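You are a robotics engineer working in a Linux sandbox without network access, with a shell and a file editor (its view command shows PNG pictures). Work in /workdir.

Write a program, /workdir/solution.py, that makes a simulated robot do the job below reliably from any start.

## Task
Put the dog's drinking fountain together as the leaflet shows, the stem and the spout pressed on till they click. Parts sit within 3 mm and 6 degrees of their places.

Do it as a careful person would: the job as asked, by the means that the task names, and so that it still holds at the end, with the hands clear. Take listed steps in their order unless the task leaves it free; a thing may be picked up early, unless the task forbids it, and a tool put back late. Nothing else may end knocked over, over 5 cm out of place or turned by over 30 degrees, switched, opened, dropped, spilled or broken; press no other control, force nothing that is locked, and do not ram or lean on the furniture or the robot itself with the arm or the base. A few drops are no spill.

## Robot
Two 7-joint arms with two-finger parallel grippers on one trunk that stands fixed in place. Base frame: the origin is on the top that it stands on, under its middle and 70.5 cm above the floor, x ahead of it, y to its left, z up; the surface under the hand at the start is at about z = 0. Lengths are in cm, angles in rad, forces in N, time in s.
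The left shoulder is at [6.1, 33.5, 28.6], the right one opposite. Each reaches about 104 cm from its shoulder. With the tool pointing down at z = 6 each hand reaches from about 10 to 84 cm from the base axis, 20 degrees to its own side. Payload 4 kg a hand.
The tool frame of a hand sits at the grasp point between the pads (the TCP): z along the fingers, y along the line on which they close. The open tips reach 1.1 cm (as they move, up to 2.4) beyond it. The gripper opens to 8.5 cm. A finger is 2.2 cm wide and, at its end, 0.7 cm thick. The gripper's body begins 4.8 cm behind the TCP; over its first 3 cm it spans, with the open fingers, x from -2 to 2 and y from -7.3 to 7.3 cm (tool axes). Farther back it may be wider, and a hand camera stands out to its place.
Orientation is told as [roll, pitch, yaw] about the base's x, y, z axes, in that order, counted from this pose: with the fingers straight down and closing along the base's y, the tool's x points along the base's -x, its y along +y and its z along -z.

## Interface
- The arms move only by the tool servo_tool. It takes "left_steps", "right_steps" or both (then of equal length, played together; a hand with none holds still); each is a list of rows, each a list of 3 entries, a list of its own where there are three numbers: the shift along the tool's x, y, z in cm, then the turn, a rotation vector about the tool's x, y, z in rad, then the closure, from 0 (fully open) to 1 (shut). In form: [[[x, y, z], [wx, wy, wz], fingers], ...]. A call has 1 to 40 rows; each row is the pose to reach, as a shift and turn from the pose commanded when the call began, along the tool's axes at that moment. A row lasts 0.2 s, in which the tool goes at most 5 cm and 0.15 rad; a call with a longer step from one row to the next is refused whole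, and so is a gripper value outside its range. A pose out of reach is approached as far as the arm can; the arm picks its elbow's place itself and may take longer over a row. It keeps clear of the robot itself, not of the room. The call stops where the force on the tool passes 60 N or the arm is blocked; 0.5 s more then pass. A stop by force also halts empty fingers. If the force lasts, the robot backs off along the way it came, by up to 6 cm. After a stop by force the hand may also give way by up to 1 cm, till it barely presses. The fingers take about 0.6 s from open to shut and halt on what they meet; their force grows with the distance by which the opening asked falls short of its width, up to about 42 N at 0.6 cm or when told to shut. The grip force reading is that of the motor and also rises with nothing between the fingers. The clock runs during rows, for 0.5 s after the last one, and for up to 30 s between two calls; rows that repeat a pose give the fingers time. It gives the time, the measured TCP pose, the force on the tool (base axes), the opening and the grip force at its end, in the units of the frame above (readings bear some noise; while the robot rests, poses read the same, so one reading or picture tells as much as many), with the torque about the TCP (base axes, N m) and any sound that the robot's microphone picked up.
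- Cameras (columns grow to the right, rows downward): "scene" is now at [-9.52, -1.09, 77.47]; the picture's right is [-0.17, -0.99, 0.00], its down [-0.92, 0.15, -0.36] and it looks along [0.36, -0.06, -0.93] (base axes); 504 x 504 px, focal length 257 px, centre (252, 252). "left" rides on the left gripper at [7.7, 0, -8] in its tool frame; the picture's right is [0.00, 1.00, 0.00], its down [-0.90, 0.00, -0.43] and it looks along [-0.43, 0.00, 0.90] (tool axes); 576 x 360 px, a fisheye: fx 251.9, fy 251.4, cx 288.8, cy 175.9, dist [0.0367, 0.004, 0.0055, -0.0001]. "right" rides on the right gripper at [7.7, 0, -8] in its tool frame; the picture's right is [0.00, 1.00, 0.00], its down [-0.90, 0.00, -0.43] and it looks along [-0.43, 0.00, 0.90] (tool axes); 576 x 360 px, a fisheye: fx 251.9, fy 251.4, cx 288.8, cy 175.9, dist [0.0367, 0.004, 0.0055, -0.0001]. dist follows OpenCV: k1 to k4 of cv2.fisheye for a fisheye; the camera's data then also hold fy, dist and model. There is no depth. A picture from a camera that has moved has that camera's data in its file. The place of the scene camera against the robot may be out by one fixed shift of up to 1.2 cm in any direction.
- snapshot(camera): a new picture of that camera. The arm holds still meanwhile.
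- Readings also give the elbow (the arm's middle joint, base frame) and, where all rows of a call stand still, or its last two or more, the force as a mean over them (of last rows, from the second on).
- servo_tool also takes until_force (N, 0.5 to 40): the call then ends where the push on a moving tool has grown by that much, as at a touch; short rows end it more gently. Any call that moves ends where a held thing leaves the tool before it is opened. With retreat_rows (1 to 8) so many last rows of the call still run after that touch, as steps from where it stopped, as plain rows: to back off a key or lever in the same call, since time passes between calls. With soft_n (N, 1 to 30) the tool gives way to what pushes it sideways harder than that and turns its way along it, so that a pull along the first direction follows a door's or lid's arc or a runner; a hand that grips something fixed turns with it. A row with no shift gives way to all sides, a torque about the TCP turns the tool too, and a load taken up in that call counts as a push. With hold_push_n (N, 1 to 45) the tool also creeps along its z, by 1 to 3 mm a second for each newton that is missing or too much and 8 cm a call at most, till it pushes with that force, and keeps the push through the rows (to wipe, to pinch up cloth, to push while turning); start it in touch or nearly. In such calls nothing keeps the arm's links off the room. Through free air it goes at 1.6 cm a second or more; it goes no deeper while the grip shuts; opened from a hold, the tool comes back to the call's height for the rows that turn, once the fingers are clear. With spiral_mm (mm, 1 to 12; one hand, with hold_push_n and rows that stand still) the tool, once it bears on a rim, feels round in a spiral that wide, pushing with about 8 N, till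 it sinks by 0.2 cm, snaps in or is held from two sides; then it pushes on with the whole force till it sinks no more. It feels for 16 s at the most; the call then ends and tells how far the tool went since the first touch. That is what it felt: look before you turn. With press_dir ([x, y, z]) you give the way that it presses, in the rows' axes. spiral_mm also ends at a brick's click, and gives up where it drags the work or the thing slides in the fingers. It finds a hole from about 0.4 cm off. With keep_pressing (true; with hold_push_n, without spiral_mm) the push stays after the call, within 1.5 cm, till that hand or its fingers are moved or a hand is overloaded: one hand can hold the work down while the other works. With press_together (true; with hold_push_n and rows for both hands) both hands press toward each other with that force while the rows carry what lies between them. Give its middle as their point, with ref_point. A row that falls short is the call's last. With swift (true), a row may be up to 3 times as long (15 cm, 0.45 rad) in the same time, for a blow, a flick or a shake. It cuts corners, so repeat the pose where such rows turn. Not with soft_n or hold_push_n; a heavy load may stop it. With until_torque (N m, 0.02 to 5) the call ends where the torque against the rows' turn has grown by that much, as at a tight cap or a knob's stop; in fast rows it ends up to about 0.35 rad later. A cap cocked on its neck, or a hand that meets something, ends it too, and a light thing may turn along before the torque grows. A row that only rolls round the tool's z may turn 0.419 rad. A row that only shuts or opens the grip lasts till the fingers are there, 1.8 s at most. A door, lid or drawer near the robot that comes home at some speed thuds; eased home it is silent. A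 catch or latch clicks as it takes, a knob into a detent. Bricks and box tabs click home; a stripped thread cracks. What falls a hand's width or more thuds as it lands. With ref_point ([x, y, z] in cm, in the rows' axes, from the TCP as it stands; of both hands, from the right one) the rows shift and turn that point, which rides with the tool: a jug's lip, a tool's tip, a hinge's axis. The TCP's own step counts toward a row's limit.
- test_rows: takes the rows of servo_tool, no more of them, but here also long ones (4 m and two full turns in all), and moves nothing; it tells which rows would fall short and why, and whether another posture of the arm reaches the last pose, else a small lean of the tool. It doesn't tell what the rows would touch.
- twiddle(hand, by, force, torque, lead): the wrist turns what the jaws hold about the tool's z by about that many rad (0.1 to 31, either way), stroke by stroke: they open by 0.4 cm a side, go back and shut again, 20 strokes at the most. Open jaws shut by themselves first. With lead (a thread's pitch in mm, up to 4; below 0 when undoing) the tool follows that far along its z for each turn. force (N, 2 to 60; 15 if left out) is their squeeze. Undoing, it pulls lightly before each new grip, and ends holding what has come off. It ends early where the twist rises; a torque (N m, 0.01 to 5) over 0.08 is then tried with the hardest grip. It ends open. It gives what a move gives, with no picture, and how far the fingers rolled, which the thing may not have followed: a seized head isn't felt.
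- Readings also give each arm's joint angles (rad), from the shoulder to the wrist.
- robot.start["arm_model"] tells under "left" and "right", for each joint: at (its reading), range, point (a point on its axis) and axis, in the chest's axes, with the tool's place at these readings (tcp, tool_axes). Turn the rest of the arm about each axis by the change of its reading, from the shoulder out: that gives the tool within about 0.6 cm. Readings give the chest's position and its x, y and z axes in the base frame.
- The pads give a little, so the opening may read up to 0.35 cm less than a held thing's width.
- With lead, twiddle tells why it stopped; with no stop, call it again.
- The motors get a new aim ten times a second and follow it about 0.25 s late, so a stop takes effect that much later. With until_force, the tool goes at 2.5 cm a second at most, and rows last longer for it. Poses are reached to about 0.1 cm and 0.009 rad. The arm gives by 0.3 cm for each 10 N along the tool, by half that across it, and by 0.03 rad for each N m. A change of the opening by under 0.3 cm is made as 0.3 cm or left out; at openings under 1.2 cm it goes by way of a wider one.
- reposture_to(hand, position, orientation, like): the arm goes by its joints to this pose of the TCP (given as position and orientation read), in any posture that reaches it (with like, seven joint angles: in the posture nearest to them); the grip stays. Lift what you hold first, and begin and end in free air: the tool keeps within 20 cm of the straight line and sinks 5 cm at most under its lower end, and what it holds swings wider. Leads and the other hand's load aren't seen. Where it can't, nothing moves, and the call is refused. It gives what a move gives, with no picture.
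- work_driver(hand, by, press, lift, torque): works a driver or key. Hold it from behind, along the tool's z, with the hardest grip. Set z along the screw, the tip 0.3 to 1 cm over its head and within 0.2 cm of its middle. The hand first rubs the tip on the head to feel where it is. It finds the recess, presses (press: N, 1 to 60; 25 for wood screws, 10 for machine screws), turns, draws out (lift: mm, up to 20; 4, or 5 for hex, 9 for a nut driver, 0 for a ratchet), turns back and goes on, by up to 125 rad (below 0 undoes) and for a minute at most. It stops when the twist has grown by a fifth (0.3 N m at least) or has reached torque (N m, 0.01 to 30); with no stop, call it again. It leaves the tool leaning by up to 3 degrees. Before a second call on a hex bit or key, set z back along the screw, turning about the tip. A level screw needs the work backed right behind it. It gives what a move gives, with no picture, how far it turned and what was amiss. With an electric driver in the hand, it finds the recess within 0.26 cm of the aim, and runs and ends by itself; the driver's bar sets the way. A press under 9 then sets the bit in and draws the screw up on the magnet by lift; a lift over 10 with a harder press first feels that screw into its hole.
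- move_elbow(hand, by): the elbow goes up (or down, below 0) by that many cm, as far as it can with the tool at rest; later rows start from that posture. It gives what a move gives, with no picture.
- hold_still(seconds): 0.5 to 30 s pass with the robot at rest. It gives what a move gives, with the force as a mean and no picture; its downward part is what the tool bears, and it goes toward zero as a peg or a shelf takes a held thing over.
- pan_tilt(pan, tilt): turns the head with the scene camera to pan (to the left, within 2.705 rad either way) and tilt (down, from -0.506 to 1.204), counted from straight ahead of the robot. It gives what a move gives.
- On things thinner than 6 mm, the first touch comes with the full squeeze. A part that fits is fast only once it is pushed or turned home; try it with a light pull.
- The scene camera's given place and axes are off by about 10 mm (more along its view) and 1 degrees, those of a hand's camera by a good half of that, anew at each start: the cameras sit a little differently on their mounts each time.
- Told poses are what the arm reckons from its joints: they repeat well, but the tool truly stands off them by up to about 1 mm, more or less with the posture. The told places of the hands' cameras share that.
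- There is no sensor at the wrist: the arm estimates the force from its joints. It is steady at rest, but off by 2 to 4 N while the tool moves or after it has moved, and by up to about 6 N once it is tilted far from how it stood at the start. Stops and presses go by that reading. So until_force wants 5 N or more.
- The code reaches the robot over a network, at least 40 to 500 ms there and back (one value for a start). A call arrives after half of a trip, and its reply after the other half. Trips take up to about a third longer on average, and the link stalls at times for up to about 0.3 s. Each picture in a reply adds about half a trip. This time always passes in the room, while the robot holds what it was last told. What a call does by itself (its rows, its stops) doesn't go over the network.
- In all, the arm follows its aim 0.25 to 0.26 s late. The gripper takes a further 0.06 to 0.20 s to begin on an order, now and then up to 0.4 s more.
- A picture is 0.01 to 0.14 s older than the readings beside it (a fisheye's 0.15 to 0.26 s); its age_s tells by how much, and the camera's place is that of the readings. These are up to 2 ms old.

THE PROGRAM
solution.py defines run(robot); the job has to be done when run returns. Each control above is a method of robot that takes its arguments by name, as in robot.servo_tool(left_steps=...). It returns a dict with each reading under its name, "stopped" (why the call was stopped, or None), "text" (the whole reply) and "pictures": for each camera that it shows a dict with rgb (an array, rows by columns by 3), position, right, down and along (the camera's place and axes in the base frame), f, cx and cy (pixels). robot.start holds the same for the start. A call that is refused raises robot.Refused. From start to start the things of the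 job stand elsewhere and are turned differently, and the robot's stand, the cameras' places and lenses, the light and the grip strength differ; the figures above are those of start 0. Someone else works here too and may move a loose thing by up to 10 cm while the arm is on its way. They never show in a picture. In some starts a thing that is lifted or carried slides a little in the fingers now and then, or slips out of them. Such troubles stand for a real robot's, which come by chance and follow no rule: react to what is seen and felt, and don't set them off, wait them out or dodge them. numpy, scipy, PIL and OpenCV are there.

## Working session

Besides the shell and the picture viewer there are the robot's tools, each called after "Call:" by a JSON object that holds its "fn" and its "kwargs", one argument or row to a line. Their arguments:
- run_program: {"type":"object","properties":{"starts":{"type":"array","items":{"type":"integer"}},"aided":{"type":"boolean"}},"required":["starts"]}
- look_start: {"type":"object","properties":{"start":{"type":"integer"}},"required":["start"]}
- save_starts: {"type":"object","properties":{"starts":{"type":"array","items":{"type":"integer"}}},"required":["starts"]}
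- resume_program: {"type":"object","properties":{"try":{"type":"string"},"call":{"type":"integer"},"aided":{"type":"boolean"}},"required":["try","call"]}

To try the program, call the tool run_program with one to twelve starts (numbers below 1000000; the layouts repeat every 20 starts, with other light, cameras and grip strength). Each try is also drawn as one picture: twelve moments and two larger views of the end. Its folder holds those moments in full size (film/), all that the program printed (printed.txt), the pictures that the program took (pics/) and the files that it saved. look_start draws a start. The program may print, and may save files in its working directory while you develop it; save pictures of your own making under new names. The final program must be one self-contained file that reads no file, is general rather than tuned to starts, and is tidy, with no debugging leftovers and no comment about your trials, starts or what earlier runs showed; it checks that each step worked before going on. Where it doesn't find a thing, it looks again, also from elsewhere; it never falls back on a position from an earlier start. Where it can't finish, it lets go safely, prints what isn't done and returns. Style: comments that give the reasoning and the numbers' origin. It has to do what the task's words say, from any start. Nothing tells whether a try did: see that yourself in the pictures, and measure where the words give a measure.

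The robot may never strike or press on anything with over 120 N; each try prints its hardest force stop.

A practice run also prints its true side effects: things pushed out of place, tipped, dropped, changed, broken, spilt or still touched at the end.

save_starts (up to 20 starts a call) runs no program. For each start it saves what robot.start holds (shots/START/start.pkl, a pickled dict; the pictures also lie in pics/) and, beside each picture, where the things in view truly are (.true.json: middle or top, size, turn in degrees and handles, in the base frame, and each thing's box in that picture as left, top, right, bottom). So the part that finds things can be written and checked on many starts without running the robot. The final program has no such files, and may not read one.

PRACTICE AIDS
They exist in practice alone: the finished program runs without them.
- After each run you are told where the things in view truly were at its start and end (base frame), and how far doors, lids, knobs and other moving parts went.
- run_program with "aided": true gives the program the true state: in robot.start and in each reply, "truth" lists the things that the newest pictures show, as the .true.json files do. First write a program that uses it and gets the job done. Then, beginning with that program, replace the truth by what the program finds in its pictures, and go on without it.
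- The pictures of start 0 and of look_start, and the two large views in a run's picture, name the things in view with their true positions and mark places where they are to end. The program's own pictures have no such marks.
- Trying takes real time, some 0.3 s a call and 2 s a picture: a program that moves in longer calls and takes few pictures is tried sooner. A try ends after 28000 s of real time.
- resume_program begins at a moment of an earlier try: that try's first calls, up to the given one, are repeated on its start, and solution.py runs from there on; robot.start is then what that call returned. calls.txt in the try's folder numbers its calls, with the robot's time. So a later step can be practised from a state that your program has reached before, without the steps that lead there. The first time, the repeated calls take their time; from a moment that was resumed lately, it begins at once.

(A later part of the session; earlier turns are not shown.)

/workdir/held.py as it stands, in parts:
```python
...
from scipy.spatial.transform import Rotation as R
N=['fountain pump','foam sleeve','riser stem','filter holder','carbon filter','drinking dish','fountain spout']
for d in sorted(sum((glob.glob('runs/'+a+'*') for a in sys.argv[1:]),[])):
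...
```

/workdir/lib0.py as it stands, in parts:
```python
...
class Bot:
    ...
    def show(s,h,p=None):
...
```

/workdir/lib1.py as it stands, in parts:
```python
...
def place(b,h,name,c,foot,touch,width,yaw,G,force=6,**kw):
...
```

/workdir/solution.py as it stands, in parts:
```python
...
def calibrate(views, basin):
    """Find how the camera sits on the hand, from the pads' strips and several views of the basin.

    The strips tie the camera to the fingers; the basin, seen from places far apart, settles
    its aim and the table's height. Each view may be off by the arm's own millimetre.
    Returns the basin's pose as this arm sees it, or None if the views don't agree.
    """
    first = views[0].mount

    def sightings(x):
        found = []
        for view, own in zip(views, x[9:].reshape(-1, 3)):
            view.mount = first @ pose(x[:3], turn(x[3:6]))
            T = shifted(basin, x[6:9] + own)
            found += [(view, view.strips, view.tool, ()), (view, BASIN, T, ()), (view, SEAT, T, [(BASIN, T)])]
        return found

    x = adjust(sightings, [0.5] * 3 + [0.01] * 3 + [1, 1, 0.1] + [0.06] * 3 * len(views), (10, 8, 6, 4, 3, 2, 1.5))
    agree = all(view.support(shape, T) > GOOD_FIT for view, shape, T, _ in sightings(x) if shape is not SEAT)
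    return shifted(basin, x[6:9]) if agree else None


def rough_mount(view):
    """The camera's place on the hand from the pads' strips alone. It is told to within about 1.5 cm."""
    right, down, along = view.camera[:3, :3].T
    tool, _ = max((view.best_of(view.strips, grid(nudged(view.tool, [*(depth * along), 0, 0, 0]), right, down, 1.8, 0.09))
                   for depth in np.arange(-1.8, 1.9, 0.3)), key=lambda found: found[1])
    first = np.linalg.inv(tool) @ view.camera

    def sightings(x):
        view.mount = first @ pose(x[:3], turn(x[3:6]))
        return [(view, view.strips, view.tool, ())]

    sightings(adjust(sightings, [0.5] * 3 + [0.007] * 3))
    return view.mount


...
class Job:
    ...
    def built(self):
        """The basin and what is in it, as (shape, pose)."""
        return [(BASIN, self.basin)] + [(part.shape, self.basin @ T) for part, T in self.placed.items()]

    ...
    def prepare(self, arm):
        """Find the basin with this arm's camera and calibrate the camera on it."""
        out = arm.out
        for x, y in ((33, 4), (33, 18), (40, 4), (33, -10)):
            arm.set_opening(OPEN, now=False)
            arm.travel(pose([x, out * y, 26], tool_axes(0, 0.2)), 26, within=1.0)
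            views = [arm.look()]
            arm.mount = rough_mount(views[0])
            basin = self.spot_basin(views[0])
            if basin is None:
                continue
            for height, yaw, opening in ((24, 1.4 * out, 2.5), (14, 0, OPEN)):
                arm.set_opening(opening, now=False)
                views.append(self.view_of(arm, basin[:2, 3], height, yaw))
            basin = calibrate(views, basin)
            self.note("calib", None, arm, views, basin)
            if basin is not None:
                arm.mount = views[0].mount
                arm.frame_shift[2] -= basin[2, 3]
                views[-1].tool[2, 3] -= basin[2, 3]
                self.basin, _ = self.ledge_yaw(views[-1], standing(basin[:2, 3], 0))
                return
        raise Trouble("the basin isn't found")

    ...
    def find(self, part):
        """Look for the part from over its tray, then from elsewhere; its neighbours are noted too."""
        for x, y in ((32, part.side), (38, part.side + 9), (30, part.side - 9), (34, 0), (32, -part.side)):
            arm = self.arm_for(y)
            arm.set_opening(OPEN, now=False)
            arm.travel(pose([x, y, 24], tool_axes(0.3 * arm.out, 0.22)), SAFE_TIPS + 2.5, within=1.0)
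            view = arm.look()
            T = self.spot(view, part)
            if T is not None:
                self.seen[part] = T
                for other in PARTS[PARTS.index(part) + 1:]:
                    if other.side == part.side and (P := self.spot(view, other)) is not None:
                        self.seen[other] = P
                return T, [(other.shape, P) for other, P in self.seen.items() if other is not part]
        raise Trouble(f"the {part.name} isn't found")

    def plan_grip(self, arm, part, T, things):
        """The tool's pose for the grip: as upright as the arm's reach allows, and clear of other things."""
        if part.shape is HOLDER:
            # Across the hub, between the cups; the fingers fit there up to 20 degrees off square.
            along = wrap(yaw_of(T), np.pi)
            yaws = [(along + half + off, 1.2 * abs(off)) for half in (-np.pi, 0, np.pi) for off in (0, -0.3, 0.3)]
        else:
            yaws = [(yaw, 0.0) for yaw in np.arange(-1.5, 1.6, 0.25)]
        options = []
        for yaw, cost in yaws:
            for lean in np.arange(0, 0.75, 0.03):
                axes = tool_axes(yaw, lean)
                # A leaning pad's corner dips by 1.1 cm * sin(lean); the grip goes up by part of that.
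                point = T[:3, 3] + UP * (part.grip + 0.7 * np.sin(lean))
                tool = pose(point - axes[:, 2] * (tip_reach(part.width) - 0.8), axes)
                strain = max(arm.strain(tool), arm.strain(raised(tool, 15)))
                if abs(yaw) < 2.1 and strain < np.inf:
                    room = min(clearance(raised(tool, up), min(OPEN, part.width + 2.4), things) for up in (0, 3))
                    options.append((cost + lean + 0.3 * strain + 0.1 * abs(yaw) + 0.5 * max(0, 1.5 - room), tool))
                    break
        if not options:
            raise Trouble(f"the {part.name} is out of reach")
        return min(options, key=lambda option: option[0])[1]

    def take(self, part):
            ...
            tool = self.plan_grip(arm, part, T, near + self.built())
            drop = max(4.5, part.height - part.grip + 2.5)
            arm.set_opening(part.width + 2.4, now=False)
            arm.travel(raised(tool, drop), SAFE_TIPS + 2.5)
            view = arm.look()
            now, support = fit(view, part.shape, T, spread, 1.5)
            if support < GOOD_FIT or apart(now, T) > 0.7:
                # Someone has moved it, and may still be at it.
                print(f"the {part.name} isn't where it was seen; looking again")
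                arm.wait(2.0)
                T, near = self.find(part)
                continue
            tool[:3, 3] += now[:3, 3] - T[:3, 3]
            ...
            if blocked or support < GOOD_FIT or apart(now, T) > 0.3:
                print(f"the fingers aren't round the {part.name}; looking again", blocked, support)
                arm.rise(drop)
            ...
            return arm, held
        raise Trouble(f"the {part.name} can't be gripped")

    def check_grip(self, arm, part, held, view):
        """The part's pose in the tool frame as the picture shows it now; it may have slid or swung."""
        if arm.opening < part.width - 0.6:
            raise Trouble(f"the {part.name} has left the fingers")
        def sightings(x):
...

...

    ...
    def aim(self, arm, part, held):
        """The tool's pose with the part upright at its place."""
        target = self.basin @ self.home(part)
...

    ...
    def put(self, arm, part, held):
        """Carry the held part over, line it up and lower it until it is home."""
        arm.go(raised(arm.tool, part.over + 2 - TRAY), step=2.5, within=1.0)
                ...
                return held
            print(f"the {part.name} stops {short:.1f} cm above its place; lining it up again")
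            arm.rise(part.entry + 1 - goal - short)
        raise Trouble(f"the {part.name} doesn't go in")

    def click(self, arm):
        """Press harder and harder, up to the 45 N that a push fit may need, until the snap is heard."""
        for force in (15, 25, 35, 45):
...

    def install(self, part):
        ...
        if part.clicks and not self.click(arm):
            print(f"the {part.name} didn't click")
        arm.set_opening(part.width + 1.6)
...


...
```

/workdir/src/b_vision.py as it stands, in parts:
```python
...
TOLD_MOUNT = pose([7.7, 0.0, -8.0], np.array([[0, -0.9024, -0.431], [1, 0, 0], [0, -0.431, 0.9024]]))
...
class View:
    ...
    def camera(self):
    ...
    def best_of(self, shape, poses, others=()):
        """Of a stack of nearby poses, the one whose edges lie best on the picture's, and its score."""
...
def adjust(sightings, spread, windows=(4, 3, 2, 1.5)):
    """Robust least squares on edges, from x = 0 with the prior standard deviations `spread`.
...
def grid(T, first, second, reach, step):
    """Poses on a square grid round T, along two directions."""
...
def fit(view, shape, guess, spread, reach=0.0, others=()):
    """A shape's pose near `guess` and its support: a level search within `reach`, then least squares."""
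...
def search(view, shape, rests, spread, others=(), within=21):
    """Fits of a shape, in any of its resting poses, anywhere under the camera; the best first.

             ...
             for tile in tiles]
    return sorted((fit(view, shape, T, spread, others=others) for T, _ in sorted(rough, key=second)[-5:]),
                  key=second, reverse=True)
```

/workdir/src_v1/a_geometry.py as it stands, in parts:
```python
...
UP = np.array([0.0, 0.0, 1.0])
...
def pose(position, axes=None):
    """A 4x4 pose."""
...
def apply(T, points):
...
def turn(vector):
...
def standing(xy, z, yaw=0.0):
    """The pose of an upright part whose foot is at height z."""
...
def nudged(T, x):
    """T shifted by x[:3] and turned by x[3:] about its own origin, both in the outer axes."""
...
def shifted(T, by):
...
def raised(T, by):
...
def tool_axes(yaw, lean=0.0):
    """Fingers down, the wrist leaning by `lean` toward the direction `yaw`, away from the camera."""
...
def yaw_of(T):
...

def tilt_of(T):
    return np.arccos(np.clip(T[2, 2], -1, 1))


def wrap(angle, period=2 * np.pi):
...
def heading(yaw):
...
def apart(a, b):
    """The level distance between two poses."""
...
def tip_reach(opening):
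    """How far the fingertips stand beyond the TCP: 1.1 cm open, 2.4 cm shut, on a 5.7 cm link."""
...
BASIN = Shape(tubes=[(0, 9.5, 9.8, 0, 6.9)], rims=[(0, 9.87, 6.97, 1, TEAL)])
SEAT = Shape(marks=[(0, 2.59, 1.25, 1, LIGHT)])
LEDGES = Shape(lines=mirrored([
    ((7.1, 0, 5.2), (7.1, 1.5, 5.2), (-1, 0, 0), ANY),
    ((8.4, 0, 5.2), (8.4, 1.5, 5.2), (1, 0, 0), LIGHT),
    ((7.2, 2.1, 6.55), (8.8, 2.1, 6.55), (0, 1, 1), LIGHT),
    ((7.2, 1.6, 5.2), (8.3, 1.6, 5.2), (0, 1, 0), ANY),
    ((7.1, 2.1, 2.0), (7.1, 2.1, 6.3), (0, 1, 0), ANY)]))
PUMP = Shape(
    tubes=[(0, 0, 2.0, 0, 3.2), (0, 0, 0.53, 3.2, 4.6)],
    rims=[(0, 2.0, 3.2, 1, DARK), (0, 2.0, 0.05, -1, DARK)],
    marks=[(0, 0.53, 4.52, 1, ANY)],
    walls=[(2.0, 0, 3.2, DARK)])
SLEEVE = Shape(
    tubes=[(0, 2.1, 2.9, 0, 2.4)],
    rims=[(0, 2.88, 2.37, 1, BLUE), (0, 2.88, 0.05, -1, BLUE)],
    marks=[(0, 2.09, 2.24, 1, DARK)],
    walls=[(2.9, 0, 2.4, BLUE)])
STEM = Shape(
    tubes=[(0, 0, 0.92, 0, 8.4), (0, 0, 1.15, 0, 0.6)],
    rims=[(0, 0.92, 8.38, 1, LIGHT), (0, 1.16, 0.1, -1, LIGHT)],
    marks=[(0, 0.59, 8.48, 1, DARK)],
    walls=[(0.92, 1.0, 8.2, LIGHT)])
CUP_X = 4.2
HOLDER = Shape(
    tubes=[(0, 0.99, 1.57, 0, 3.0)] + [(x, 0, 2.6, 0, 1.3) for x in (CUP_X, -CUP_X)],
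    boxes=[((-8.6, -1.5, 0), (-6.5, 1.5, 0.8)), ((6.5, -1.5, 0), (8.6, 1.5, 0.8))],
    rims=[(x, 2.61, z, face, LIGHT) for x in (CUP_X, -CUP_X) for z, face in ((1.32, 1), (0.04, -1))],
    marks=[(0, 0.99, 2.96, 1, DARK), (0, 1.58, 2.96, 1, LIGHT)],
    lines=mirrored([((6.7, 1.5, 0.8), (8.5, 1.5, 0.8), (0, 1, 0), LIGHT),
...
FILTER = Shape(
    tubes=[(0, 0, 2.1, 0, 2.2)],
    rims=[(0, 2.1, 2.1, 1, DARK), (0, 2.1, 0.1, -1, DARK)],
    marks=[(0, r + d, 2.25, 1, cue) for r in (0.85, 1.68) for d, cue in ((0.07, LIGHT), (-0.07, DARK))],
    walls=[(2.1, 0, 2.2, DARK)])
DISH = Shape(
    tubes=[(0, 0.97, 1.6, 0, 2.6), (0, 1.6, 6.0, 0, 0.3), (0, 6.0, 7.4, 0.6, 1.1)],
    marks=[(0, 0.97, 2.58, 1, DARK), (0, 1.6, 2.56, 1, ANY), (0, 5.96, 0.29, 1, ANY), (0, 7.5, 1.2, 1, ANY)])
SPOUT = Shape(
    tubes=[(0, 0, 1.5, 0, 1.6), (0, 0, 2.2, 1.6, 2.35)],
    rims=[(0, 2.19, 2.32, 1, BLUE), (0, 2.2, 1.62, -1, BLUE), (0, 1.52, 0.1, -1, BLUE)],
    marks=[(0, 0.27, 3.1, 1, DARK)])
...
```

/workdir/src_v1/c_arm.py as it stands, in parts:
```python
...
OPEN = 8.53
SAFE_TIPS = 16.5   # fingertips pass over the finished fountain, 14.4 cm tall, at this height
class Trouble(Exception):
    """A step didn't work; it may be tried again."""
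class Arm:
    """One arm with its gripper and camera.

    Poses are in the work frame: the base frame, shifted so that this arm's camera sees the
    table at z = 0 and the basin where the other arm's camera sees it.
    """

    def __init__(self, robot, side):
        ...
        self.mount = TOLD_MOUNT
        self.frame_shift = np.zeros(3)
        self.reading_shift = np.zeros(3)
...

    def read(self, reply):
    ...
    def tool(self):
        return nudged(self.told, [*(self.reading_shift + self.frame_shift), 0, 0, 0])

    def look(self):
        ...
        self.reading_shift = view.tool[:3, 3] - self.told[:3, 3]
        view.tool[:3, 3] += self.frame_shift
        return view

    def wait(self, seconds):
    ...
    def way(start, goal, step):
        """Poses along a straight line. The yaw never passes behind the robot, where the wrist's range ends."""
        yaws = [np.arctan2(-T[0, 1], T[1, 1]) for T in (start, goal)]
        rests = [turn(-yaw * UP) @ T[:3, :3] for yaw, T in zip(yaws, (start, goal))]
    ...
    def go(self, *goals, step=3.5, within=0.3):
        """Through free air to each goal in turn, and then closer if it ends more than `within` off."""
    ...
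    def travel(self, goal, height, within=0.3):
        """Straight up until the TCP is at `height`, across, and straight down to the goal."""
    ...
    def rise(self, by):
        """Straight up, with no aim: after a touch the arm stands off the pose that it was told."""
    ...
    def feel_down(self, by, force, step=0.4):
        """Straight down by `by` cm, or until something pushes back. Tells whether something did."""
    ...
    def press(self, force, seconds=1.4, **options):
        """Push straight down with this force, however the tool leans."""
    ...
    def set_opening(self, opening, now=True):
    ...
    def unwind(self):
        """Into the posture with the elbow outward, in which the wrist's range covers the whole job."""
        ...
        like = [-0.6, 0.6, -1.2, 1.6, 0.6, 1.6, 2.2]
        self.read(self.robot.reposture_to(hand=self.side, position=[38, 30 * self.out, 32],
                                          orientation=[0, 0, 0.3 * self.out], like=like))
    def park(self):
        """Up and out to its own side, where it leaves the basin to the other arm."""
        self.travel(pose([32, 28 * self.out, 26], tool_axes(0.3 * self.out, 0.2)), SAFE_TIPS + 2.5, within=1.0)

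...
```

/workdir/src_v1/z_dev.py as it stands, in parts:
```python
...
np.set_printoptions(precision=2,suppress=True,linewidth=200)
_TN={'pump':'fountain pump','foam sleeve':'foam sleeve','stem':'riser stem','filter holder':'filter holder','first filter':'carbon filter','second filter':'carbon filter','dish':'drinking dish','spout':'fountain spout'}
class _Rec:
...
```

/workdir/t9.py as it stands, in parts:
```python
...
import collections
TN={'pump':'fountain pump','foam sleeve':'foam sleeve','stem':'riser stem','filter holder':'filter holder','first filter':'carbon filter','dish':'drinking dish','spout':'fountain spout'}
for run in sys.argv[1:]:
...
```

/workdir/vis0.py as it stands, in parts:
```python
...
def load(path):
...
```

```bash
cd /workdir && cat > src/d_job.py <<'E'
# ---------------------------------------------------------------- the job

TRAY = 0.4        # height of the trays' floors
GOOD_FIT = 0.7    # a part in plain view shows 0.8 to 1 of its edge points, a look-alike up to about 0.6
FAIR_FIT = 0.5    # enough where the part is expected, and partly in shadow or against the dark fingers
ROOM = 1.6        # the jaws open by this much more than a part's width
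X, Y = np.eye(3)[:2]


@dataclass(eq=False)
class Part:
    name: str
    shape: Shape
    side: float     # y at which it is first looked for
    height: float
    width: float    # where it is gripped
    grip: float     # height of the grip above its foot
    entry: float    # height of its foot where it first meets its mate
    seat: float     # height of its foot when it is home
    over: float     # height of the tallest thing that it is carried over
    squeeze: float = 0.0
    clicks: bool = False

    @property
    def swivels(self):
        """All parts but the holder are round, and their turn about the vertical doesn't show."""
        return self.shape is HOLDER


# In the leaflet's order; its first picture is the basin, which stays where it stands.
# The fingertips end 0.8 cm under the grip: above the seat ring and the cups' rims.
PARTS = [
    Part("pump", PUMP, 25, 4.6, 4.0, 2.3, 1.4, 0.8, 8.9),
    Part("foam sleeve", SLEEVE, 25, 2.4, 5.8, 1.4, 5.4, 1.6, 8.9, squeeze=0.35),
    Part("stem", STEM, 25, 8.5, 1.84, 3.5, 5.4, 4.2, 7.0, clicks=True),
    Part("filter holder", HOLDER, 25, 3.0, 3.14, 2.0, 12.7, 5.2, 12.7),
    Part("first filter", FILTER, -37, 2.2, 4.2, 1.8, 6.5, 5.6, 12.7),
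    Part("second filter", FILTER, -37, 2.2, 4.2, 1.8, 6.5, 5.6, 12.7),
    Part("dish", DISH, -37, 2.6, 3.2, 1.6, 12.7, 8.2, 12.7),
    Part("spout", SPOUT, 25, 3.1, 4.4, 1.7, 12.7, 11.3, 12.7, clicks=True),
]


def calibrate(views, basin):
    """Find how the camera sits on the hand, from the pads' strips and several views of the basin.

    The strips tie the camera to the fingers; the basin, seen from places far apart, settles
    its aim and the table's height. Each view may be off by the arm's own millimetre.
    Returns the basin's pose as this arm sees it, or None if the views don't agree.
    """
    first = views[0].mount

    def sightings(x):
        found = []
        for view, own in zip(views, x[9:].reshape(-1, 3)):
            view.mount = first @ pose(x[:3], turn(x[3:6]))
            T = shifted(basin, x[6:9] + own)
            found += [(view, view.strips, view.tool, ()), (view, BASIN, T, ()), (view, SEAT, T, [(BASIN, T)])]
        return found

    x = adjust(sightings, [0.5] * 3 + [0.01] * 3 + [1, 1, 0.1] + [0.06] * 3 * len(views), (10, 8, 6, 4, 3, 2, 1.5))
    agree = all(view.support(shape, T) > GOOD_FIT for view, shape, T, _ in sightings(x) if shape is not SEAT)
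    return shifted(basin, x[6:9]) if agree else None


def rough_mount(view):
    """The camera's place on the hand from the pads' strips alone. It is told to within about 1.5 cm."""
    right, down, along = view.camera[:3, :3].T
    tool, _ = max((view.best_of(view.strips, grid(shifted(view.tool, depth * along), right, down, 1.8, 0.09))
                   for depth in np.arange(-1.8, 1.9, 0.3)), key=second)
    first = np.linalg.inv(tool) @ view.camera

    def sightings(x):
        view.mount = first @ pose(x[:3], turn(x[3:6]))
        return [(view, view.strips, view.tool, ())]

    sightings(adjust(sightings, [0.5] * 3 + [0.007] * 3))
    return view.mount


def clearance(tool, opening, things):
    """The least distance from the hand and its camera to the outsides of things."""
    y, tip = opening / 2, tip_reach(opening)
    boxes = [((-1.1, -y - 1.5, -3), (1.1, y + 1.5, tip)), ((-2, -y - 3.6, -8), (2, y + 3.6, -2.5)),
             ((-4, -5, -20), (4, 5, -7.8)), ((4, -3, -12), (10.5, 3, -6))]
    ring = np.array([heading(a) for a in np.linspace(0, 2 * np.pi, 24, endpoint=False)])
    points = [apply(np.linalg.inv(tool) @ T, ring * outer + [x, 0, z])
              for shape, T in things for x, _, outer, z0, z1 in shape.tubes for z in np.linspace(z0, z1, 5)]
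    points = np.vstack(points)
    return min(np.linalg.norm(points - np.clip(points, low, high), axis=1).min() for low, high in boxes)


class Job:
    def __init__(self, robot):
        self.robot = robot
        self.left, self.right = Arm(robot, "left"), Arm(robot, "right")
        self.basin = None   # its pose, with x along the ledges
        self.seen = {}      # loose part -> where it was last seen
        self.placed = {}    # part -> its pose in the basin's frame

    def note(self, *what):
        pass

    def arm_for(self, y):
        """The arm on that side of the basin; the other one makes room."""
        arm, other = (self.left, self.right) if y > self.basin[1, 3] else (self.right, self.left)
        other.park()
        return arm

    def built(self):
        """The basin and what is in it, as (shape, pose)."""
        return [(BASIN, self.basin)] + [(part.shape, self.basin @ T) for part, T in self.placed.items()]

    # ---- the basin

    def prepare(self, arm):
        """Find the basin with this arm's camera and calibrate the camera on it."""
        for x, y in ((27, 2), (27, 2), (33, 16), (27, -12)):
            views = [arm.look_down((x, arm.out * y), 26, tool_axes(0, 0.2))]
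            arm.mount = rough_mount(views[0])
            basin, support = search(views[0], BASIN, [np.eye(4)], [1, 1, 0.3, 0, 0, 0])[0]
            if support < GOOD_FIT:
                continue
            for height, yaw, opening in ((24, 1.4 * arm.out, 2.5), (14, 0, OPEN)):
                arm.set_opening(opening, now=False)
                views.append(arm.look_down(basin[:2, 3], height, tool_axes(yaw, 0.15)))
            basin = calibrate(views, standing(basin[:2, 3], 0))
            self.note("calib", None, arm, views, basin)
            if basin is not None:
                arm.mount = views[0].mount
                arm.height_shift -= basin[2, 3]
                self.basin = standing(basin[:2, 3], 0, -np.pi / 2)
                return self.survey(arm)
        raise Trouble("the basin isn't found")

    def survey(self, arm, in_hand=None):
        """Find the basin and the turn of its ledges afresh, until two looks agree that it stands still."""
        yaws = yaw_of(self.basin) + np.radians(np.arange(-90, 90, 1.5))
        for _ in range(6):
            view = arm.look_down(self.basin[:2, 3], 21, tool_axes(0, 0.15))
            others = [(in_hand[0], view.tool @ in_hand[1])] if in_hand else []
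            T, support = search(view, BASIN, [np.eye(4)], [1, 1, 0.05, 0, 0, 0], others, within=14)[0]
            still = apart(T, self.basin) < 0.3
            if support > GOOD_FIT:
                self.basin = standing(T[:2, 3], 0, yaw_of(self.basin))
                if still:
                    others += self.built()[:1]
                    T, _ = max((view.best_of(LEDGES, standing(T[:2, 3], 0, yaw)[None], others) for yaw in yaws), key=second)
                    self.basin, support = fit(view, LEDGES, T, [0, 0, 0, 0, 0, 0.05], others=others)
                    self.note("basin", None, view, self.basin, support)
                    return
            arm.wait(1.5)
        raise Trouble("the basin isn't found")

    def follow_basin(self, view, other):
        """Update the basin's place from its rim. Tells whether it still stands about where it stood."""
        T, support = fit(view, BASIN, self.basin, [0.3, 0.3, 0.1, 0, 0, 0], 0.8, [other, *self.built()[1:]])
        self.note("basin", None, view, T, support)
        # The two arms' reckonings of it differ by up to 0.4 cm.
        if support < GOOD_FIT or apart(T, self.basin) > 0.6:
            return False
        self.basin = standing(T[:2, 3], 0, yaw_of(T))
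        return True

    # ---- finding and taking a part

    def spot(self, view, part, mirages=()):
        """Where the part stands in this view, or None."""
        spread, others = [1, 1, 0, 0, 0, 0.2 * part.swivels], self.built()
        taken = [*mirages, *(T for other, T in self.seen.items() if other is not part and other.shape is part.shape)]

        def plausible(T, support):
            # A filter has much the pump's outline, but only the filter has rings.
            return (support > GOOD_FIT and all(apart(T, other) > 2 for other in taken)
                    and not (part.shape is PUMP and fit(view, FILTER, T, spread, 1.5)[1] > GOOD_FIT))

        if part in self.seen and plausible(*(found := fit(view, part.shape, self.seen[part], spread, 1, others))):
            return found[0]
        yaws = np.radians(np.arange(-180, 0, 7.5)) if part.swivels else [0]
        for found in search(view, part.shape, [standing((0, 0), TRAY, yaw) for yaw in yaws], spread, others):
            if plausible(*found):
                self.note("spot", part, view, *found)
                return found[0]
        return None

    def find(self, part, mirages):
        """Look for the part from over its tray, then from elsewhere; its neighbours are noted too."""
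        for x, y in ((26, part.side), (30, part.side / 2), (28, self.basin[1, 3]), (30, part.side * 1.4), (26, -part.side)):
            arm = self.arm_for(y)
            arm.set_opening(OPEN, now=False)
            view = arm.look_down((x, y), 24, tool_axes(0.3 * arm.out, 0.22))
            T = self.spot(view, part, mirages)
            if T is not None:
                self.seen[part] = T
                for other in PARTS[PARTS.index(part) + 1:]:
                    if other.side == part.side and (P := self.spot(view, other)) is not None:
                        self.seen[other] = P
                return T
        raise Trouble(f"the {part.name} isn't found")

    def plan_grip(self, arm, part, T, blocked):
        """The tool's pose for the grip: as upright as the arm's reach allows, and clear of other things."""
        things = [(other.shape, P) for other, P in self.seen.items() if other is not part] + self.built()
        if part.swivels:
            # Across the hub, between the cups; the fingers fit there up to 20 degrees off square.
            along = wrap(yaw_of(T), np.pi)
            yaws = [(along + half + off, 1.2 * abs(off)) for half in (-np.pi, 0, np.pi) for off in (0, -0.3, 0.3)]
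        else:
            yaws = [(yaw, 0.0) for yaw in np.arange(-1.5, 1.6, 0.25)]
        options = []
        for yaw, cost in yaws:
            cost += 0.1 * abs(yaw) + sum(np.cos(yaw - bad) ** 4 for bad in blocked)
            for lean in np.arange(0, 0.75, 0.03):
                axes = tool_axes(yaw, lean)
                # A leaning pad's corner dips by 1.1 cm * sin(lean); the grip goes up by part of that.
                point = T[:3, 3] + UP * (part.grip + 0.7 * np.sin(lean))
                tool = pose(point - axes[:, 2] * (tip_reach(part.width) - 0.8), axes)
                strain = max(arm.strain(tool), arm.strain(raised(tool, 15)))
                if abs(yaw) < 2.1 and strain < np.inf:
                    room = min(clearance(raised(tool, up), part.width + ROOM, things) for up in (0, 3))
                    options.append((tool, cost + lean + 0.3 * strain + 0.5 * max(0, 1.5 - room)))
                    break
        if not options:
            raise Trouble(f"the {part.name} is out of reach")
        return min(options, key=second)[0]

    def take(self, part):
        """Grip the part. Returns the arm and the part's pose in the tool frame."""
        spread = [0.5, 0.5, 0, 0, 0, 0.1 * part.swivels]
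        mirages, blocked = [], []
        for _ in range(6):
            T = self.find(part, mirages)
            arm = self.arm_for(T[1, 3])
            tool = self.plan_grip(arm, part, T, blocked)
            offset = tool[:3, 3] - T[:3, 3]
            drop = max(4.5, part.height - part.grip + 2.5)
            # From straight above, then from just over the grip: someone may move it meanwhile.
            arm.set_opening(part.width + ROOM, now=False)
            above = arm.look_down(T[:2, 3], 14, tool[:3, :3])
            T, support = fit(above, part.shape, T, spread, 1.5, self.built())
            self.note("above", part, above, T, support)
            if support > FAIR_FIT:
                arm.travel(pose(T[:3, 3] + offset + UP * drop, tool[:3, :3]), 14, within=0.15)
                view = arm.look()
                now, support = fit(view, part.shape, T, spread, 1.0, self.built())
                self.note("over", part, view, now, support)
            if support <= FAIR_FIT or apart(now, T) > 0.5:
                print(f"the {part.name} isn't where it was seen; looking again")
                arm.wait(2.0)
                continue
            if arm.feel_down(arm.tool[2, 3] - T[2, 3] - offset[2], 8, step=0.5):
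                print(f"something is in the way of the fingers at the {part.name}")
                blocked.append(hand_yaw(tool))
                arm.rise(drop)
                continue
            view = arm.look()
            both = nudged(T, adjust(lambda x: [(v, part.shape, nudged(T, x), self.built()) for v in (above, view)], [0.5, 0.5, 0.5, 0, 0, spread[5]], (6, 4, 3, 2, 1.5)))
            self.note("both", part, view, both, 0)
            now, support = fit(view, part.shape, T, spread, 0.6, self.built())
            self.note("pregrip", part, view, now, support)
            if support > FAIR_FIT and apart(now, T) < 0.4:
                arm.set_opening(part.width - part.squeeze if part.squeeze else 0)
                if abs(arm.opening - part.width) < 0.45:
                    held = np.linalg.inv(arm.tool) @ now
                    held[1, 3] = 0   # the jaws centre what they hold
                    self.check_grip(arm, part, held, arm.look())
                    return arm, held
                arm.set_opening(part.width + ROOM)
            print(f"the fingers aren't round the {part.name}; looking again")
            arm.rise(drop)
        raise Trouble(f"the {part.name} can't be gripped")

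    def check_grip(self, arm, part, held, view):
        """The part's pose in the tool frame as the picture shows it now; it may have slid or swung."""
        if arm.opening < part.width - 0.6:
            raise Trouble(f"the {part.name} has left the fingers")
        flattened = np.diag([1, arm.opening / part.width if part.squeeze else 1, 1, 1])

        def at(x):
            return nudged(shifted(view.tool @ held, view.tool[:3, :3] @ x[:3]), [0, 0, 0, 0, 0, x[3]])

        def sightings(x):
            shown = view.tool @ flattened @ np.linalg.inv(view.tool) @ at(x)
            return [(view, part.shape, shown, ()), (view, view.strips, shifted(view.tool, view.tool[:3, 1] * x[1]), ())]

        x = adjust(sightings, [0.02, 0.1, 0.02, 0.02 * part.swivels], (6, 4, 3, 2, 1.5))
        self.note("grip", part, view, at(x), view.support(*sightings(x)[0][1:]))
        return np.linalg.inv(view.tool) @ at(x)

    # ---- putting a part in

    def home(self, part):
        """The part's place, by what is in the basin already."""
        by_shape = {p.shape: self.basin @ T for p, T in self.placed.items()}
        if part.shape is FILTER:
            end = -1 if part is PARTS[4] else 1
            return standing(apply(by_shape[HOLDER], end * CUP_X * X), part.seat)
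        return standing(by_shape.get(STEM, by_shape.get(PUMP, self.basin))[:2, 3], part.seat, yaw_of(self.basin))

    def aim(self, arm, part, held):
        """The tool's pose with the part upright at its place."""
        target, now = self.home(part), yaw_of(arm.tool @ held)
        if part.swivels:
            yaw = now + wrap(yaw_of(target) - now, np.pi)
        else:
            wanted = 0.0
            if part.shape is FILTER:
                # The fingers pass on either side of the hub, and the hand leans away from the stem.
                outward = np.arctan2(*(target[:2, 3] - self.basin[:2, 3])[::-1])
                wanted = outward - 0.5 * np.sign(outward)
            yaw = now + wanted - hand_yaw(arm.tool)
        return standing(target[:2, 3], part.seat, yaw) @ np.linalg.inv(held)

    def measure_mates(self, view, in_hand):
        """Refine the places of what the next part goes onto, from a picture that has them in plain view."""
        for mate, T in self.placed.items():
            if mate.shape in (STEM, HOLDER):
                others = [in_hand] + [thing for thing in self.built() if thing[0] is not mate.shape]
                now, support = fit(view, mate.shape, self.basin @ T, [0.15, 0.15, 0, 0, 0, 0.02 * mate.swivels], 0, others)
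                self.note("mate", mate, view, now, support)
                if support > FAIR_FIT:
                    self.placed[mate] = np.linalg.inv(self.basin) @ now

    def put(self, arm, part, held):
        """Carry the held part over, line it up and lower it until it is home."""
        for _ in range(3):
            arm.go(raised(arm.tool, max(0, part.over + 2 - (arm.tool @ held)[2, 3])), step=2.5, within=1.0)
            seated = self.aim(arm, part, held)
            # From here the camera looks straight down on the mate, past the part in the hand.
            aside = seated[:3, 1] * 5 * part.swivels - seated[:3, 0] * [1, 1, 0] * (9.5 if part.shape is DISH else 5)
            arm.go(shifted(seated, aside + UP * (part.over + 2 - part.seat)))
            view = arm.look()
            held = self.check_grip(arm, part, held, view)
            if not self.follow_basin(view, (part.shape, view.tool @ held)):
                print("the basin has moved; looking for it")
                self.survey(arm, (part.shape, held))
                continue
            self.measure_mates(view, (part.shape, view.tool @ held))
            arm.travel(raised(self.aim(arm, part, held), part.entry + 0.8 - part.seat), arm.tool[2, 3], within=0.15)
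            held = self.check_grip(arm, part, held, arm.look())
            arm.go(raised(self.aim(arm, part, held), part.entry + 0.5 - part.seat), within=0.08)
            arm.snapped = False
            # Flattened by the jaws, the foam would bind on the pump: it is only started on it, 0.8 cm deep.
            goal = 3.2 if part.squeeze else part.seat
            arm.feel_down(part.entry + 0.5 - goal + 0.6 * (not part.squeeze), 6)
            short = (arm.tool @ held)[2, 3] - goal
            self.note("down", part, arm, held, short)
            if short > 0.35 and not part.squeeze:
                arm.press(10, spiral_mm=4)
                short = (arm.tool @ held)[2, 3] - goal
                self.note("down", part, arm, held, short)
            if abs(short) < 0.35:
                return held
            print(f"the {part.name} stops {short:.1f} cm above its place; lining it up again")
            arm.rise(part.entry + 1 - goal - short)
        raise Trouble(f"the {part.name} doesn't go in")

    def click(self, arm):
        """Press harder and harder, up to the 45 N that a push fit may need, until the snap is heard."""
        for force in (15, 25, 35, 45):
            if not arm.snapped:
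                arm.press(force)
                print("   pressed", force)
        arm.press(3, seconds=1.0)
        return arm.snapped

    def inspect(self, arm, part):
        """Where the part really sits, from a slanting view and one from straight above."""
        guess, others = self.home(part), self.built()
        arm.set_opening(OPEN, now=False)
        height = SAFE_TIPS + 1 if part.seat + part.height > 7 else 12
        views = [arm.look_down(guess[:2, 3] - [back, 0], height, tool_axes(0, 0.15)) for back in (6, 0)]
        self.follow_basin(views[-1], (part.shape, guess))
        swivel = 0.03 * part.swivels
        now = nudged(guess, adjust(lambda x: [(view, part.shape, nudged(guess, x), others) for view in views],
                                   [0.2, 0.2, 0.3, 0.05, 0.05, swivel], (6, 4, 3, 2, 1.5)))
        self.note("check", part, views[-1], now, min(view.support(part.shape, now, others) for view in views))
        level, support = fit(views[-1], part.shape, guess, [0.1, 0.1, 0, 0, 0, swivel], others=others)
        self.note("level", part, views[-1], level, support)
        if support < FAIR_FIT or now[2, 3] - part.seat > 0.3 or tilt_of(now) > 0.1:
            raise Trouble(f"the {part.name} doesn't sit right")
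        self.placed[part] = np.linalg.inv(self.basin) @ level

    def install(self, part):
        for _ in range(3):
            try:
                arm, held = self.take(part)
                self.put(arm, part, held)
                if part.clicks and not self.click(arm):
                    print(f"the {part.name} didn't click")
                arm.set_opening(part.width + ROOM)
                arm.rise(3)
                del self.seen[part]
                return self.inspect(arm, part)
            except Trouble as trouble:
                print(trouble)
                for arm in (self.left, self.right):
                    if arm.closure > 0.01:
                        arm.look()
                        if arm.opening < part.width - 0.6 or part.squeeze:
                            arm.rise(3)
                            arm.look()
                        else:
                            raise
        raise Trouble(f"the {part.name} isn't in its place")


def run(robot):
    job = Job(robot)
    job.left.unwind()
    job.right.unwind()
    job.prepare(job.right)
    job.right.park()
    job.prepare(job.left)
    for part in PARTS:
        job.install(part)
    job.left.park()
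    job.right.park()
E
python3 - <<'E'
s=open('src/c_arm.py').read()
s=s.replace('''    Poses are in the work frame: the base frame, shifted so that this arm's camera sees the
    table at z = 0 and the basin where the other arm's camera sees it.
''','''    Poses are in the base frame, shifted so that this arm's camera sees the table at z = 0.
''')
s=s.replace("self.frame_shift = np.zeros(3)","self.height_shift = 0.0")
s=s.replace("nudged(self.told, [*(self.reading_shift + self.frame_shift), 0, 0, 0])","shifted(self.told, self.reading_shift + UP * self.height_shift)")
s=s.replace("        view.tool[:3, 3] += self.frame_shift\n        return view\n",'''        view.tool = raised(view.tool, self.height_shift)
        return view

    def look_down(self, xy, height, axes):
        """A picture from straight over xy, with the TCP at this height."""
        goal = pose([*(xy - (axes @ TOLD_MOUNT[:3, 3])[:2]), height], axes)
        self.travel(goal, max(height, SAFE_TIPS + 2.5) if apart(goal, self.tool) > 12 else height, within=0.6)
        return self.look()
''')
s=s.replace("yaws = [np.arctan2(-T[0, 1], T[1, 1]) for T in (start, goal)]","yaws = [hand_yaw(start), hand_yaw(goal)]")
s=s.replace('''        self.travel(pose([32, 28 * self.out, 26], tool_axes(0.3 * self.out, 0.2)), SAFE_TIPS + 2.5, within=1.0)''','''        if self.out * self.tool[1, 3] < 28 or self.tool[2, 3] < 23:
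            self.travel(pose([32, 36 * self.out, 25], tool_axes(0.3 * self.out, 0.2)), SAFE_TIPS + 2.5, within=1.0)''')
s=s.replace("position=[38, 30 * self.out, 32]","position=[36, 34 * self.out, 32]")
open('src/c_arm.py','w').write(s)
s=open('src/a_geometry.py').read()
s=s.replace('''def tilt_of(T):''','''def hand_yaw(tool):
    """The yaw of tool_axes, read from the jaws' line, which stays level however the hand leans."""
    return np.arctan2(-tool[0, 1], tool[1, 1])


def tilt_of(T):''')
open('src/a_geometry.py','w').write(s)
s=open('src/b_vision.py').read()
a=s.index('    return sorted((fit(view, shape, T')
s=s[:a]+'''    starts = []
    for T, _ in sorted(rough, key=second, reverse=True):
        if len(starts) < 5 and all(apart(T, other) > 1 for other in starts):
            starts.append(T)
    return sorted((fit(view, shape, T, spread, others=others) for T in starts), key=second, reverse=True)
'''
open('src/b_vision.py','w').write(s)
E
./build.sh dev; cat > sm.sh <<'E'
#!/bin/bash
# short summary of runs
for d in $(ls -d runs/$1*); do echo "== $d"; grep -v "^  \.[0-9]* \|repost\|pressed\|heard: snap" $d/dev.txt | cut -c1-190 | head -${2:-14}; done
E
chmod +x sm.sh
```

```text
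(no output)
```

Call:
{"fn": "run_program", "kwargs": {
  "starts": [3],
  "aided": true
}}

```text
start 3: the program ran to its end; ended at 316 s after 220 calls; force stops 0; side effects: none; picture: runs/013_start3/film.png
truly, at the start (base frame, cm): fountain basin middle [24.5, -7.4, 3.5], turned -90.0 degrees; fountain pump middle [20.4, 27.9, 2.7], turned -90.0 degrees; foam sleeve middle [20.4, 37.4, 1.6], turned -90.0 degrees; filter holder middle [30.2, 33.9, 1.9], turned -90.0 degrees; drinking dish middle [25.2, -39.6, 1.7], turned -92.0 degrees; carbon filter middle [21.1, -25.0, 1.5], turned -92.0 degrees; carbon filter middle [30.1, -25.2, 1.5], turned -92.0 degrees; riser stem middle [20.3, 19.9, 4.7], turned -90.0 degrees; fountain spout middle [30.3, 19.4, 2.0], turned -90.0 degrees; fountain leaflet middle [48.4, 24.2, 13.3], turned -89.0 degrees; filter tray middle [25.3, -34.6, 0.6], turned -92.0 degrees; pump tray middle [25.4, 29.9, 1.2], turned -90.0 degrees; coffee dripper middle [45.7, -62.8, 15.9], turned 170.0 degrees
truly, at the end (base frame, cm): fountain basin middle [24.5, -7.4, 3.5], turned -90.0 degrees; filter holder middle [24.6, -7.3, 6.7], turned -90.0 degrees; drinking dish middle [24.5, -7.5, 9.5], turned -51.0 degrees; carbon filter middle [24.6, -11.5, 6.7], turned -154.0 degrees; riser stem middle [24.6, -7.4, 8.5], turned -90.0 degrees; fountain spout middle [24.6, -7.4, 12.9], turned -90.0 degrees; fountain leaflet middle [48.4, 24.2, 13.3], turned -89.0 degrees; filter tray middle [25.3, -34.6, 0.6], turned -92.0 degrees; pump tray middle [25.4, 29.9, 1.2], turned -90.0 degrees; coffee pad middle [35.0, -57.5, 1.8], turned 0.0 degrees; coffee dripper middle [45.7, -62.8, 15.9], turned 170.0 degrees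; coffee pad middle [35.0, -57.5, 0.6], turned 0.0 degrees; coffee carafe middle [45.4, -62.7, 5.8], turned 170.0 degrees; coffee mill middle [24.0, -67.0, 8.3], turned -90.0 degrees; coffee mill crank middle [24.0, -73.7, 19.8], turned to 0.0 degrees (shut 0.0, open 360.0); coffee mill drawer middle [21.8, -67.0, 3.2], slid to 0.0 (shut 0.0, open 7.5)
truly, parts that move: coffee mill drawer slides from 0 (shut) to 75 (open) mm: 0 at the start, 0 to 0 on the way, 0 at the end; coffee mill crank turns from 0 (shut) to 360 (open) degrees: 0 at the start, 0 to 0 on the way, 0 at the end
the left arm falls 1.0 cm short
Traceback (most recent call last):
<run_path>.Trouble: the left arm falls 1.1 cm short
lowest elbow 47.58 cpu 23 t 316.1
```

```bash
cd /workdir && ./sm.sh 013 30; grep " both " runs/013_start3/dev.txt | cut -c1-120; python3 - <<'E'
import pickle
L=pickle.load(open('/workdir/runs/013_start3/log.pkl','rb'))
for i,(n,kw,r) in enumerate(L):
    if i>205 and n!='snapshot': print(i,n,{k:v for k,v in kw.items() if 'steps' not in k},r.get('time'),r.get('left_position'),r.get('left_orientation'),r.get('left_joint angles'),r['left_elbow'])
E
```

```text
== runs/013_start3
   #86 t=145.6 ['the left tool went since the first touch: [-0.03, 0.03, 0.0]']
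   #119 t=193.5 ['left hand out of reach, approached as far as the arm can: row 14 (row 14: joint 1, 7 at its end (1 is at the shoulder); short by 1.3 cm and 0.017 rad)']
   #120 t=194.3 ['left hand out of reach, approached as far as the arm can: row 1 (row 1: joint 1, 7 at its end (1 is at the shoulder); short by 1.1 cm and 0.017 rad)']
   #121 t=195.0 ['left hand out of reach, approached as far as the arm can: row 1 (row 1: joint 1, 7 at its end (1 is at the shoulder); short by 1.0 cm and 0.017 rad)']
the left arm falls 1.0 cm short
   #218 t=314.4 ['left hand out of reach, approached as far as the arm can: row 14 (row 14: joint 1, 7 at its end (1 is at the shoulder); short by 2.0 cm and 0.017 rad)']
   #219 t=315.3 ['left hand out of reach, approached as far as the arm can: row 1 (row 1: joint 1, 7 at its end (1 is at the shoulder); short by 1.2 cm and 0.017 rad)']
   #220 t=316.1 ['left hand out of reach, approached as far as the arm can: row 1 (row 1: joint 1, 7 at its end (1 is at the shoulder); short by 1.0 cm and 0.017 rad)']
Traceback (most recent call last):
  File "solution.py", line 1031, in run
    try: _run(rec)
         ~~~~^^^^^
  File "solution.py", line 983, in run
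    job.left.park()
    ~~~~~~~~~~~~~^^
  File "solution.py", line 543, in park
    self.travel(pose([32, 36 * self.out, 25], tool_axes(0.3 * self.out, 0.2)), SAFE_TIPS + 2.5, within=1.0)
    ~~~~~~~~~~~^^^^^^^^^^^^^^^^^^^^^^^^^^^^^^^^^^^^^^^^^^^^^^^^^^^^^^^^^^^^^^^^^^^^^^^^^^^^^^^^^^^^^^^^^^^^
  File "solution.py", line 511, in travel
    self.go(*corners, goal, within=within)
    ~~~~~~~^^^^^^^^^^^^^^^^^^^^^^^^^^^^^^^
  File "solution.py", line 506, in go
    raise Trouble(f"the {self.side} arm falls {off:.1f} cm short")
<run_path>.Trouble: the left arm falls 1.1 cm short
lowest elbow 47.58 cpu 23 t 316.1
  .29 both pump 0.00 [20.46 27.96  0.25] err [ 0.06  0.06 -0.15] tilt 0/0
  .52 both foam sleeve 0.00 [20.45 37.45  0.36] err [ 0.05  0.05 -0.04] tilt 0/0
  .76 both stem 0.00 [20.47 19.93  0.26] err [ 0.17  0.03 -0.19] tilt 0/0
  .103 both filter holder 0.00 [30.19 33.92  0.39] err [-0.01  0.02 -0.01] tilt 0/0 yaw 0.1
  .129 both first filter 0.00 [ 21.13 -25.08   0.21] err [ 0.03 -0.08 -0.19] tilt 0/0
  .152 both second filter 0.00 [ 30.1  -25.36   0.24] err [-0.   -0.16 -0.16] tilt 0/0
  .175 both dish 0.00 [ 25.13 -39.74   0.34] err [-0.07 -0.14 -0.06] tilt 0/0
  .199 both spout 0.00 [30.47 19.43  0.24] err [ 0.17  0.03 -0.21] tilt 0/0
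207 servo_tool {} 297.9 [24.77, -7.31, 16.4] [-0.009, 0.003, -0.002] [-1.695, -0.518, -2.599, 1.728, -0.323, 0.979, 2.361] [6.9, 11.79, 64.99]
208 servo_tool {'until_force': 6} 299.9 [24.79, -7.3, 14.68] [-0.007, 0.003, -0.002] [-1.7, -0.546, -2.602, 1.751, -0.346, 0.935, 2.382] [7.08, 10.9, 64.41]
209 servo_tool {'hold_push_n': 15, 'press_dir': [-0.0029999955000020247, 0.006999911333754265, 0.9999710002136659]} 301.9 [24.79, -7.36, 14.65] [-0.01, 0.001, -0.002] [-1.698, -0.546, -2.602, 1.752, -0.349, 0.932, 2.386] [7.12, 10.81, 64.39]
210 servo_tool {'hold_push_n': 25, 'press_dir': [-0.0009999998333333417, 0.009999828334250416, 0.999949500441707]} 303.8 [24.81, -7.39, 14.53] [-0.01, 0.003, -0.002] [-1.7, -0.548, -2.601, 1.752, -0.353, 0.93, 2.389] [7.09, 10.8, 64.3]
211 servo_tool {'hold_push_n': 3, 'press_dir': [-0.0029999955000020247, 0.009999788334950408, 0.9999455006450378]} 305.4 [24.78, -7.3, 14.55] [-0.007, 0.002, -0.002] [-1.695, -0.55, -2.597, 1.752, -0.351, 0.934, 2.386] [7.01, 10.71, 64.3]
212 servo_tool {} 306.7 [24.79, -7.34, 14.44] [-0.007, 0.002, -0.002] [-1.695, -0.55, -2.597, 1.754, -0.351, 0.93, 2.388] [7.1, 10.7, 64.3]
213 servo_tool {} 307.8 [24.71, -7.31, 17.53] [-0.007, 0.002, -0.002] [-1.672, -0.508, -2.569, 1.71, -0.323, 1.012, 2.361] [6.39, 12.17, 65.2]
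214 servo_tool {} 309.0 [25.09, -7.22, 17.53] [0.002, 0.147, 0.004] [-1.81, -0.553, -2.616, 1.634, -0.414, 1.154, 2.475] [9.61, 10.89, 64.21]
216 servo_tool {} 310.2 [31.04, -7.3, 17.55] [0.002, 0.15, 0.0] [-1.941, -0.62, -2.632, 1.51, -0.415, 1.222, 2.557] [13.3, 9.38, 62.72]
218 servo_tool {} 314.4 [31.92, 34.14, 24.75] [0.002, 0.199, 0.29] [-3.051, -0.113, -2.855, 1.969, -0.051, 1.264, 3.068] [10.8, 30.81, 70.4]
219 servo_tool {} 315.3 [31.93, 34.86, 24.98] [0.01, 0.195, 0.3] [-3.053, -0.112, -2.841, 1.962, -0.042, 1.269, 3.07] [10.68, 30.78, 70.41]
220 servo_tool {} 316.1 [31.94, 34.95, 24.95] [0.016, 0.193, 0.307] [-3.047, -0.112, -2.838, 1.962, -0.038, 1.267, 3.061] [10.68, 30.78, 70.41]
```

```bash
cd /workdir && python3 - <<'E'
import pickle,numpy as np
L=pickle.load(open('/workdir/runs/013_start3/log.pkl','rb')); last=None
for i,(n,kw,r) in enumerate(L[:122]):
    if n!='snapshot':
        p=np.array(r['left_position'])
        if last is None or np.linalg.norm(p-last)>9: print(i,p.round(0),np.round(r['left_orientation'][1:],1),np.round(r['left_joint angles'],1),np.round(r['left_elbow'])); last=p
E
```

```text
0 [36. 11. 35.] [0. 0.] [ 0.3  0.2 -0.4  1.5  0.1  1.4  2.4] [13. 32. 70.]
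2 [36. 34. 32.] [0.  0.3] [-1.2  0.6 -1.8  1.8  0.5  1.5  2.2] [12. 54. 65.]
14 [33.  2. 26.] [ 0.2 -0. ] [ 0.1  0.7 -1.3  1.5  0.5  1.5  1.8] [33. 32. 61.]
18 [31. -7. 14.] [0.1 0. ] [ 0.4  0.9 -1.1  1.5  0.7  1.2  1.6] [36. 22. 55.]
22 [32. 27. 24.] [0.2 0.3] [-0.9  0.6 -1.6  2.   0.4  1.3  2. ] [19. 52. 64.]
24 [24. 30. 14.] [0.4 0.5] [-1.   0.8 -1.4  2.3  0.5  1.1  1.9] [20. 58. 60.]
28 [21. 28.  4.] [0.4 0.5] [-0.8  0.9 -1.   2.4  0.8  0.7  1.7] [29. 56. 56.]
32 [21. 28. 15.] [0.4 0.5] [-1.   0.7 -1.4  2.3  0.4  1.   1.9] [19. 57. 61.]
33 [30. -7. 15.] [0.4 0. ] [ 0.3  1.  -1.1  1.4  0.5  1.4  1.8] [40. 23. 51.]
35 [25. -7.  6.] [ 0.4 -0. ] [ 0.4  1.1 -1.   1.6  0.6  1.1  1.7] [41. 21. 48.]
45 [31. 27. 24.] [0.2 0.3] [-0.9  0.5 -1.5  2.   0.4  1.3  2.1] [17. 50. 66.]
47 [25. 39. 14.] [0.3 0.2] [-1.2  0.7 -1.4  2.2  0.6  1.2  2.3] [15. 59. 60.]
51 [21. 38.  3.] [0.3 0.2] [-1.   0.9 -1.   2.5  1.   0.8  2. ] [23. 61. 55.]
55 [21. 38. 14.] [0.3 0.2] [-1.3  0.7 -1.4  2.3  0.6  1.1  2.3] [13. 58. 62.]
56 [30. -7. 14.] [ 0.3 -0. ] [ 0.3  1.  -1.1  1.5  0.5  1.3  1.7] [38. 22. 53.]
69 [32. 27. 24.] [0.2 0.3] [-0.9  0.5 -1.4  2.   0.3  1.3  2.2] [16. 48. 66.]
71 [26. 20. 14.] [ 0.2 -0. ] [-0.4  0.6 -1.2  2.2  0.5  1.   2. ] [26. 44. 64.]
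75 [21. 20.  6.] [0.2 0. ] [-0.1  0.7 -0.9  2.5  0.8  0.6  1.7] [31. 37. 62.]
80 [30. -7. 14.] [0.2 0. ] [ 0.4  0.9 -1.   1.5  0.5  1.2  1.7] [35. 22. 57.]
96 [31. 27. 24.] [0.2 0.3] [-0.9  0.4 -1.4  2.   0.3  1.3  2.3] [15. 46. 68.]
98 [30. 40. 14.] [0.2 1.6] [-1.3  0.4 -1.   2.3  0.2  0.7  1.8] [ 9. 47. 68.]
102 [30. 34.  4.] [0.2 1.6] [-0.7  0.6 -0.6  2.5  0.4  0.2  1.4] [23. 49. 64.]
106 [30. 34. 18.] [0.2 1.6] [-1.3  0.2 -1.1  2.2 -0.   0.9  1.8] [ 7. 41. 70.]
107 [20. -2. 18.] [0.2 1.6] [-1.1 -0.5 -1.8  2.1 -0.8  0.9  1.3] [-4. 16. 66.]
112 [25. -7.  9.] [0.2 1.6] [-1.4 -0.7 -2.1  2.  -1.1  0.9  1.6] [ 1.  5. 59.]
117 [31. -7. 18.] [ 0.1 -0. ] [-1.8 -0.7 -2.4  1.5 -0.6  1.3  2.7] [10.  6. 61.]
119 [32. 35. 25.] [0.2 0.3] [-3.1 -0.1 -2.9  2.  -0.   1.3  3.1] [10. 31. 70.]
```

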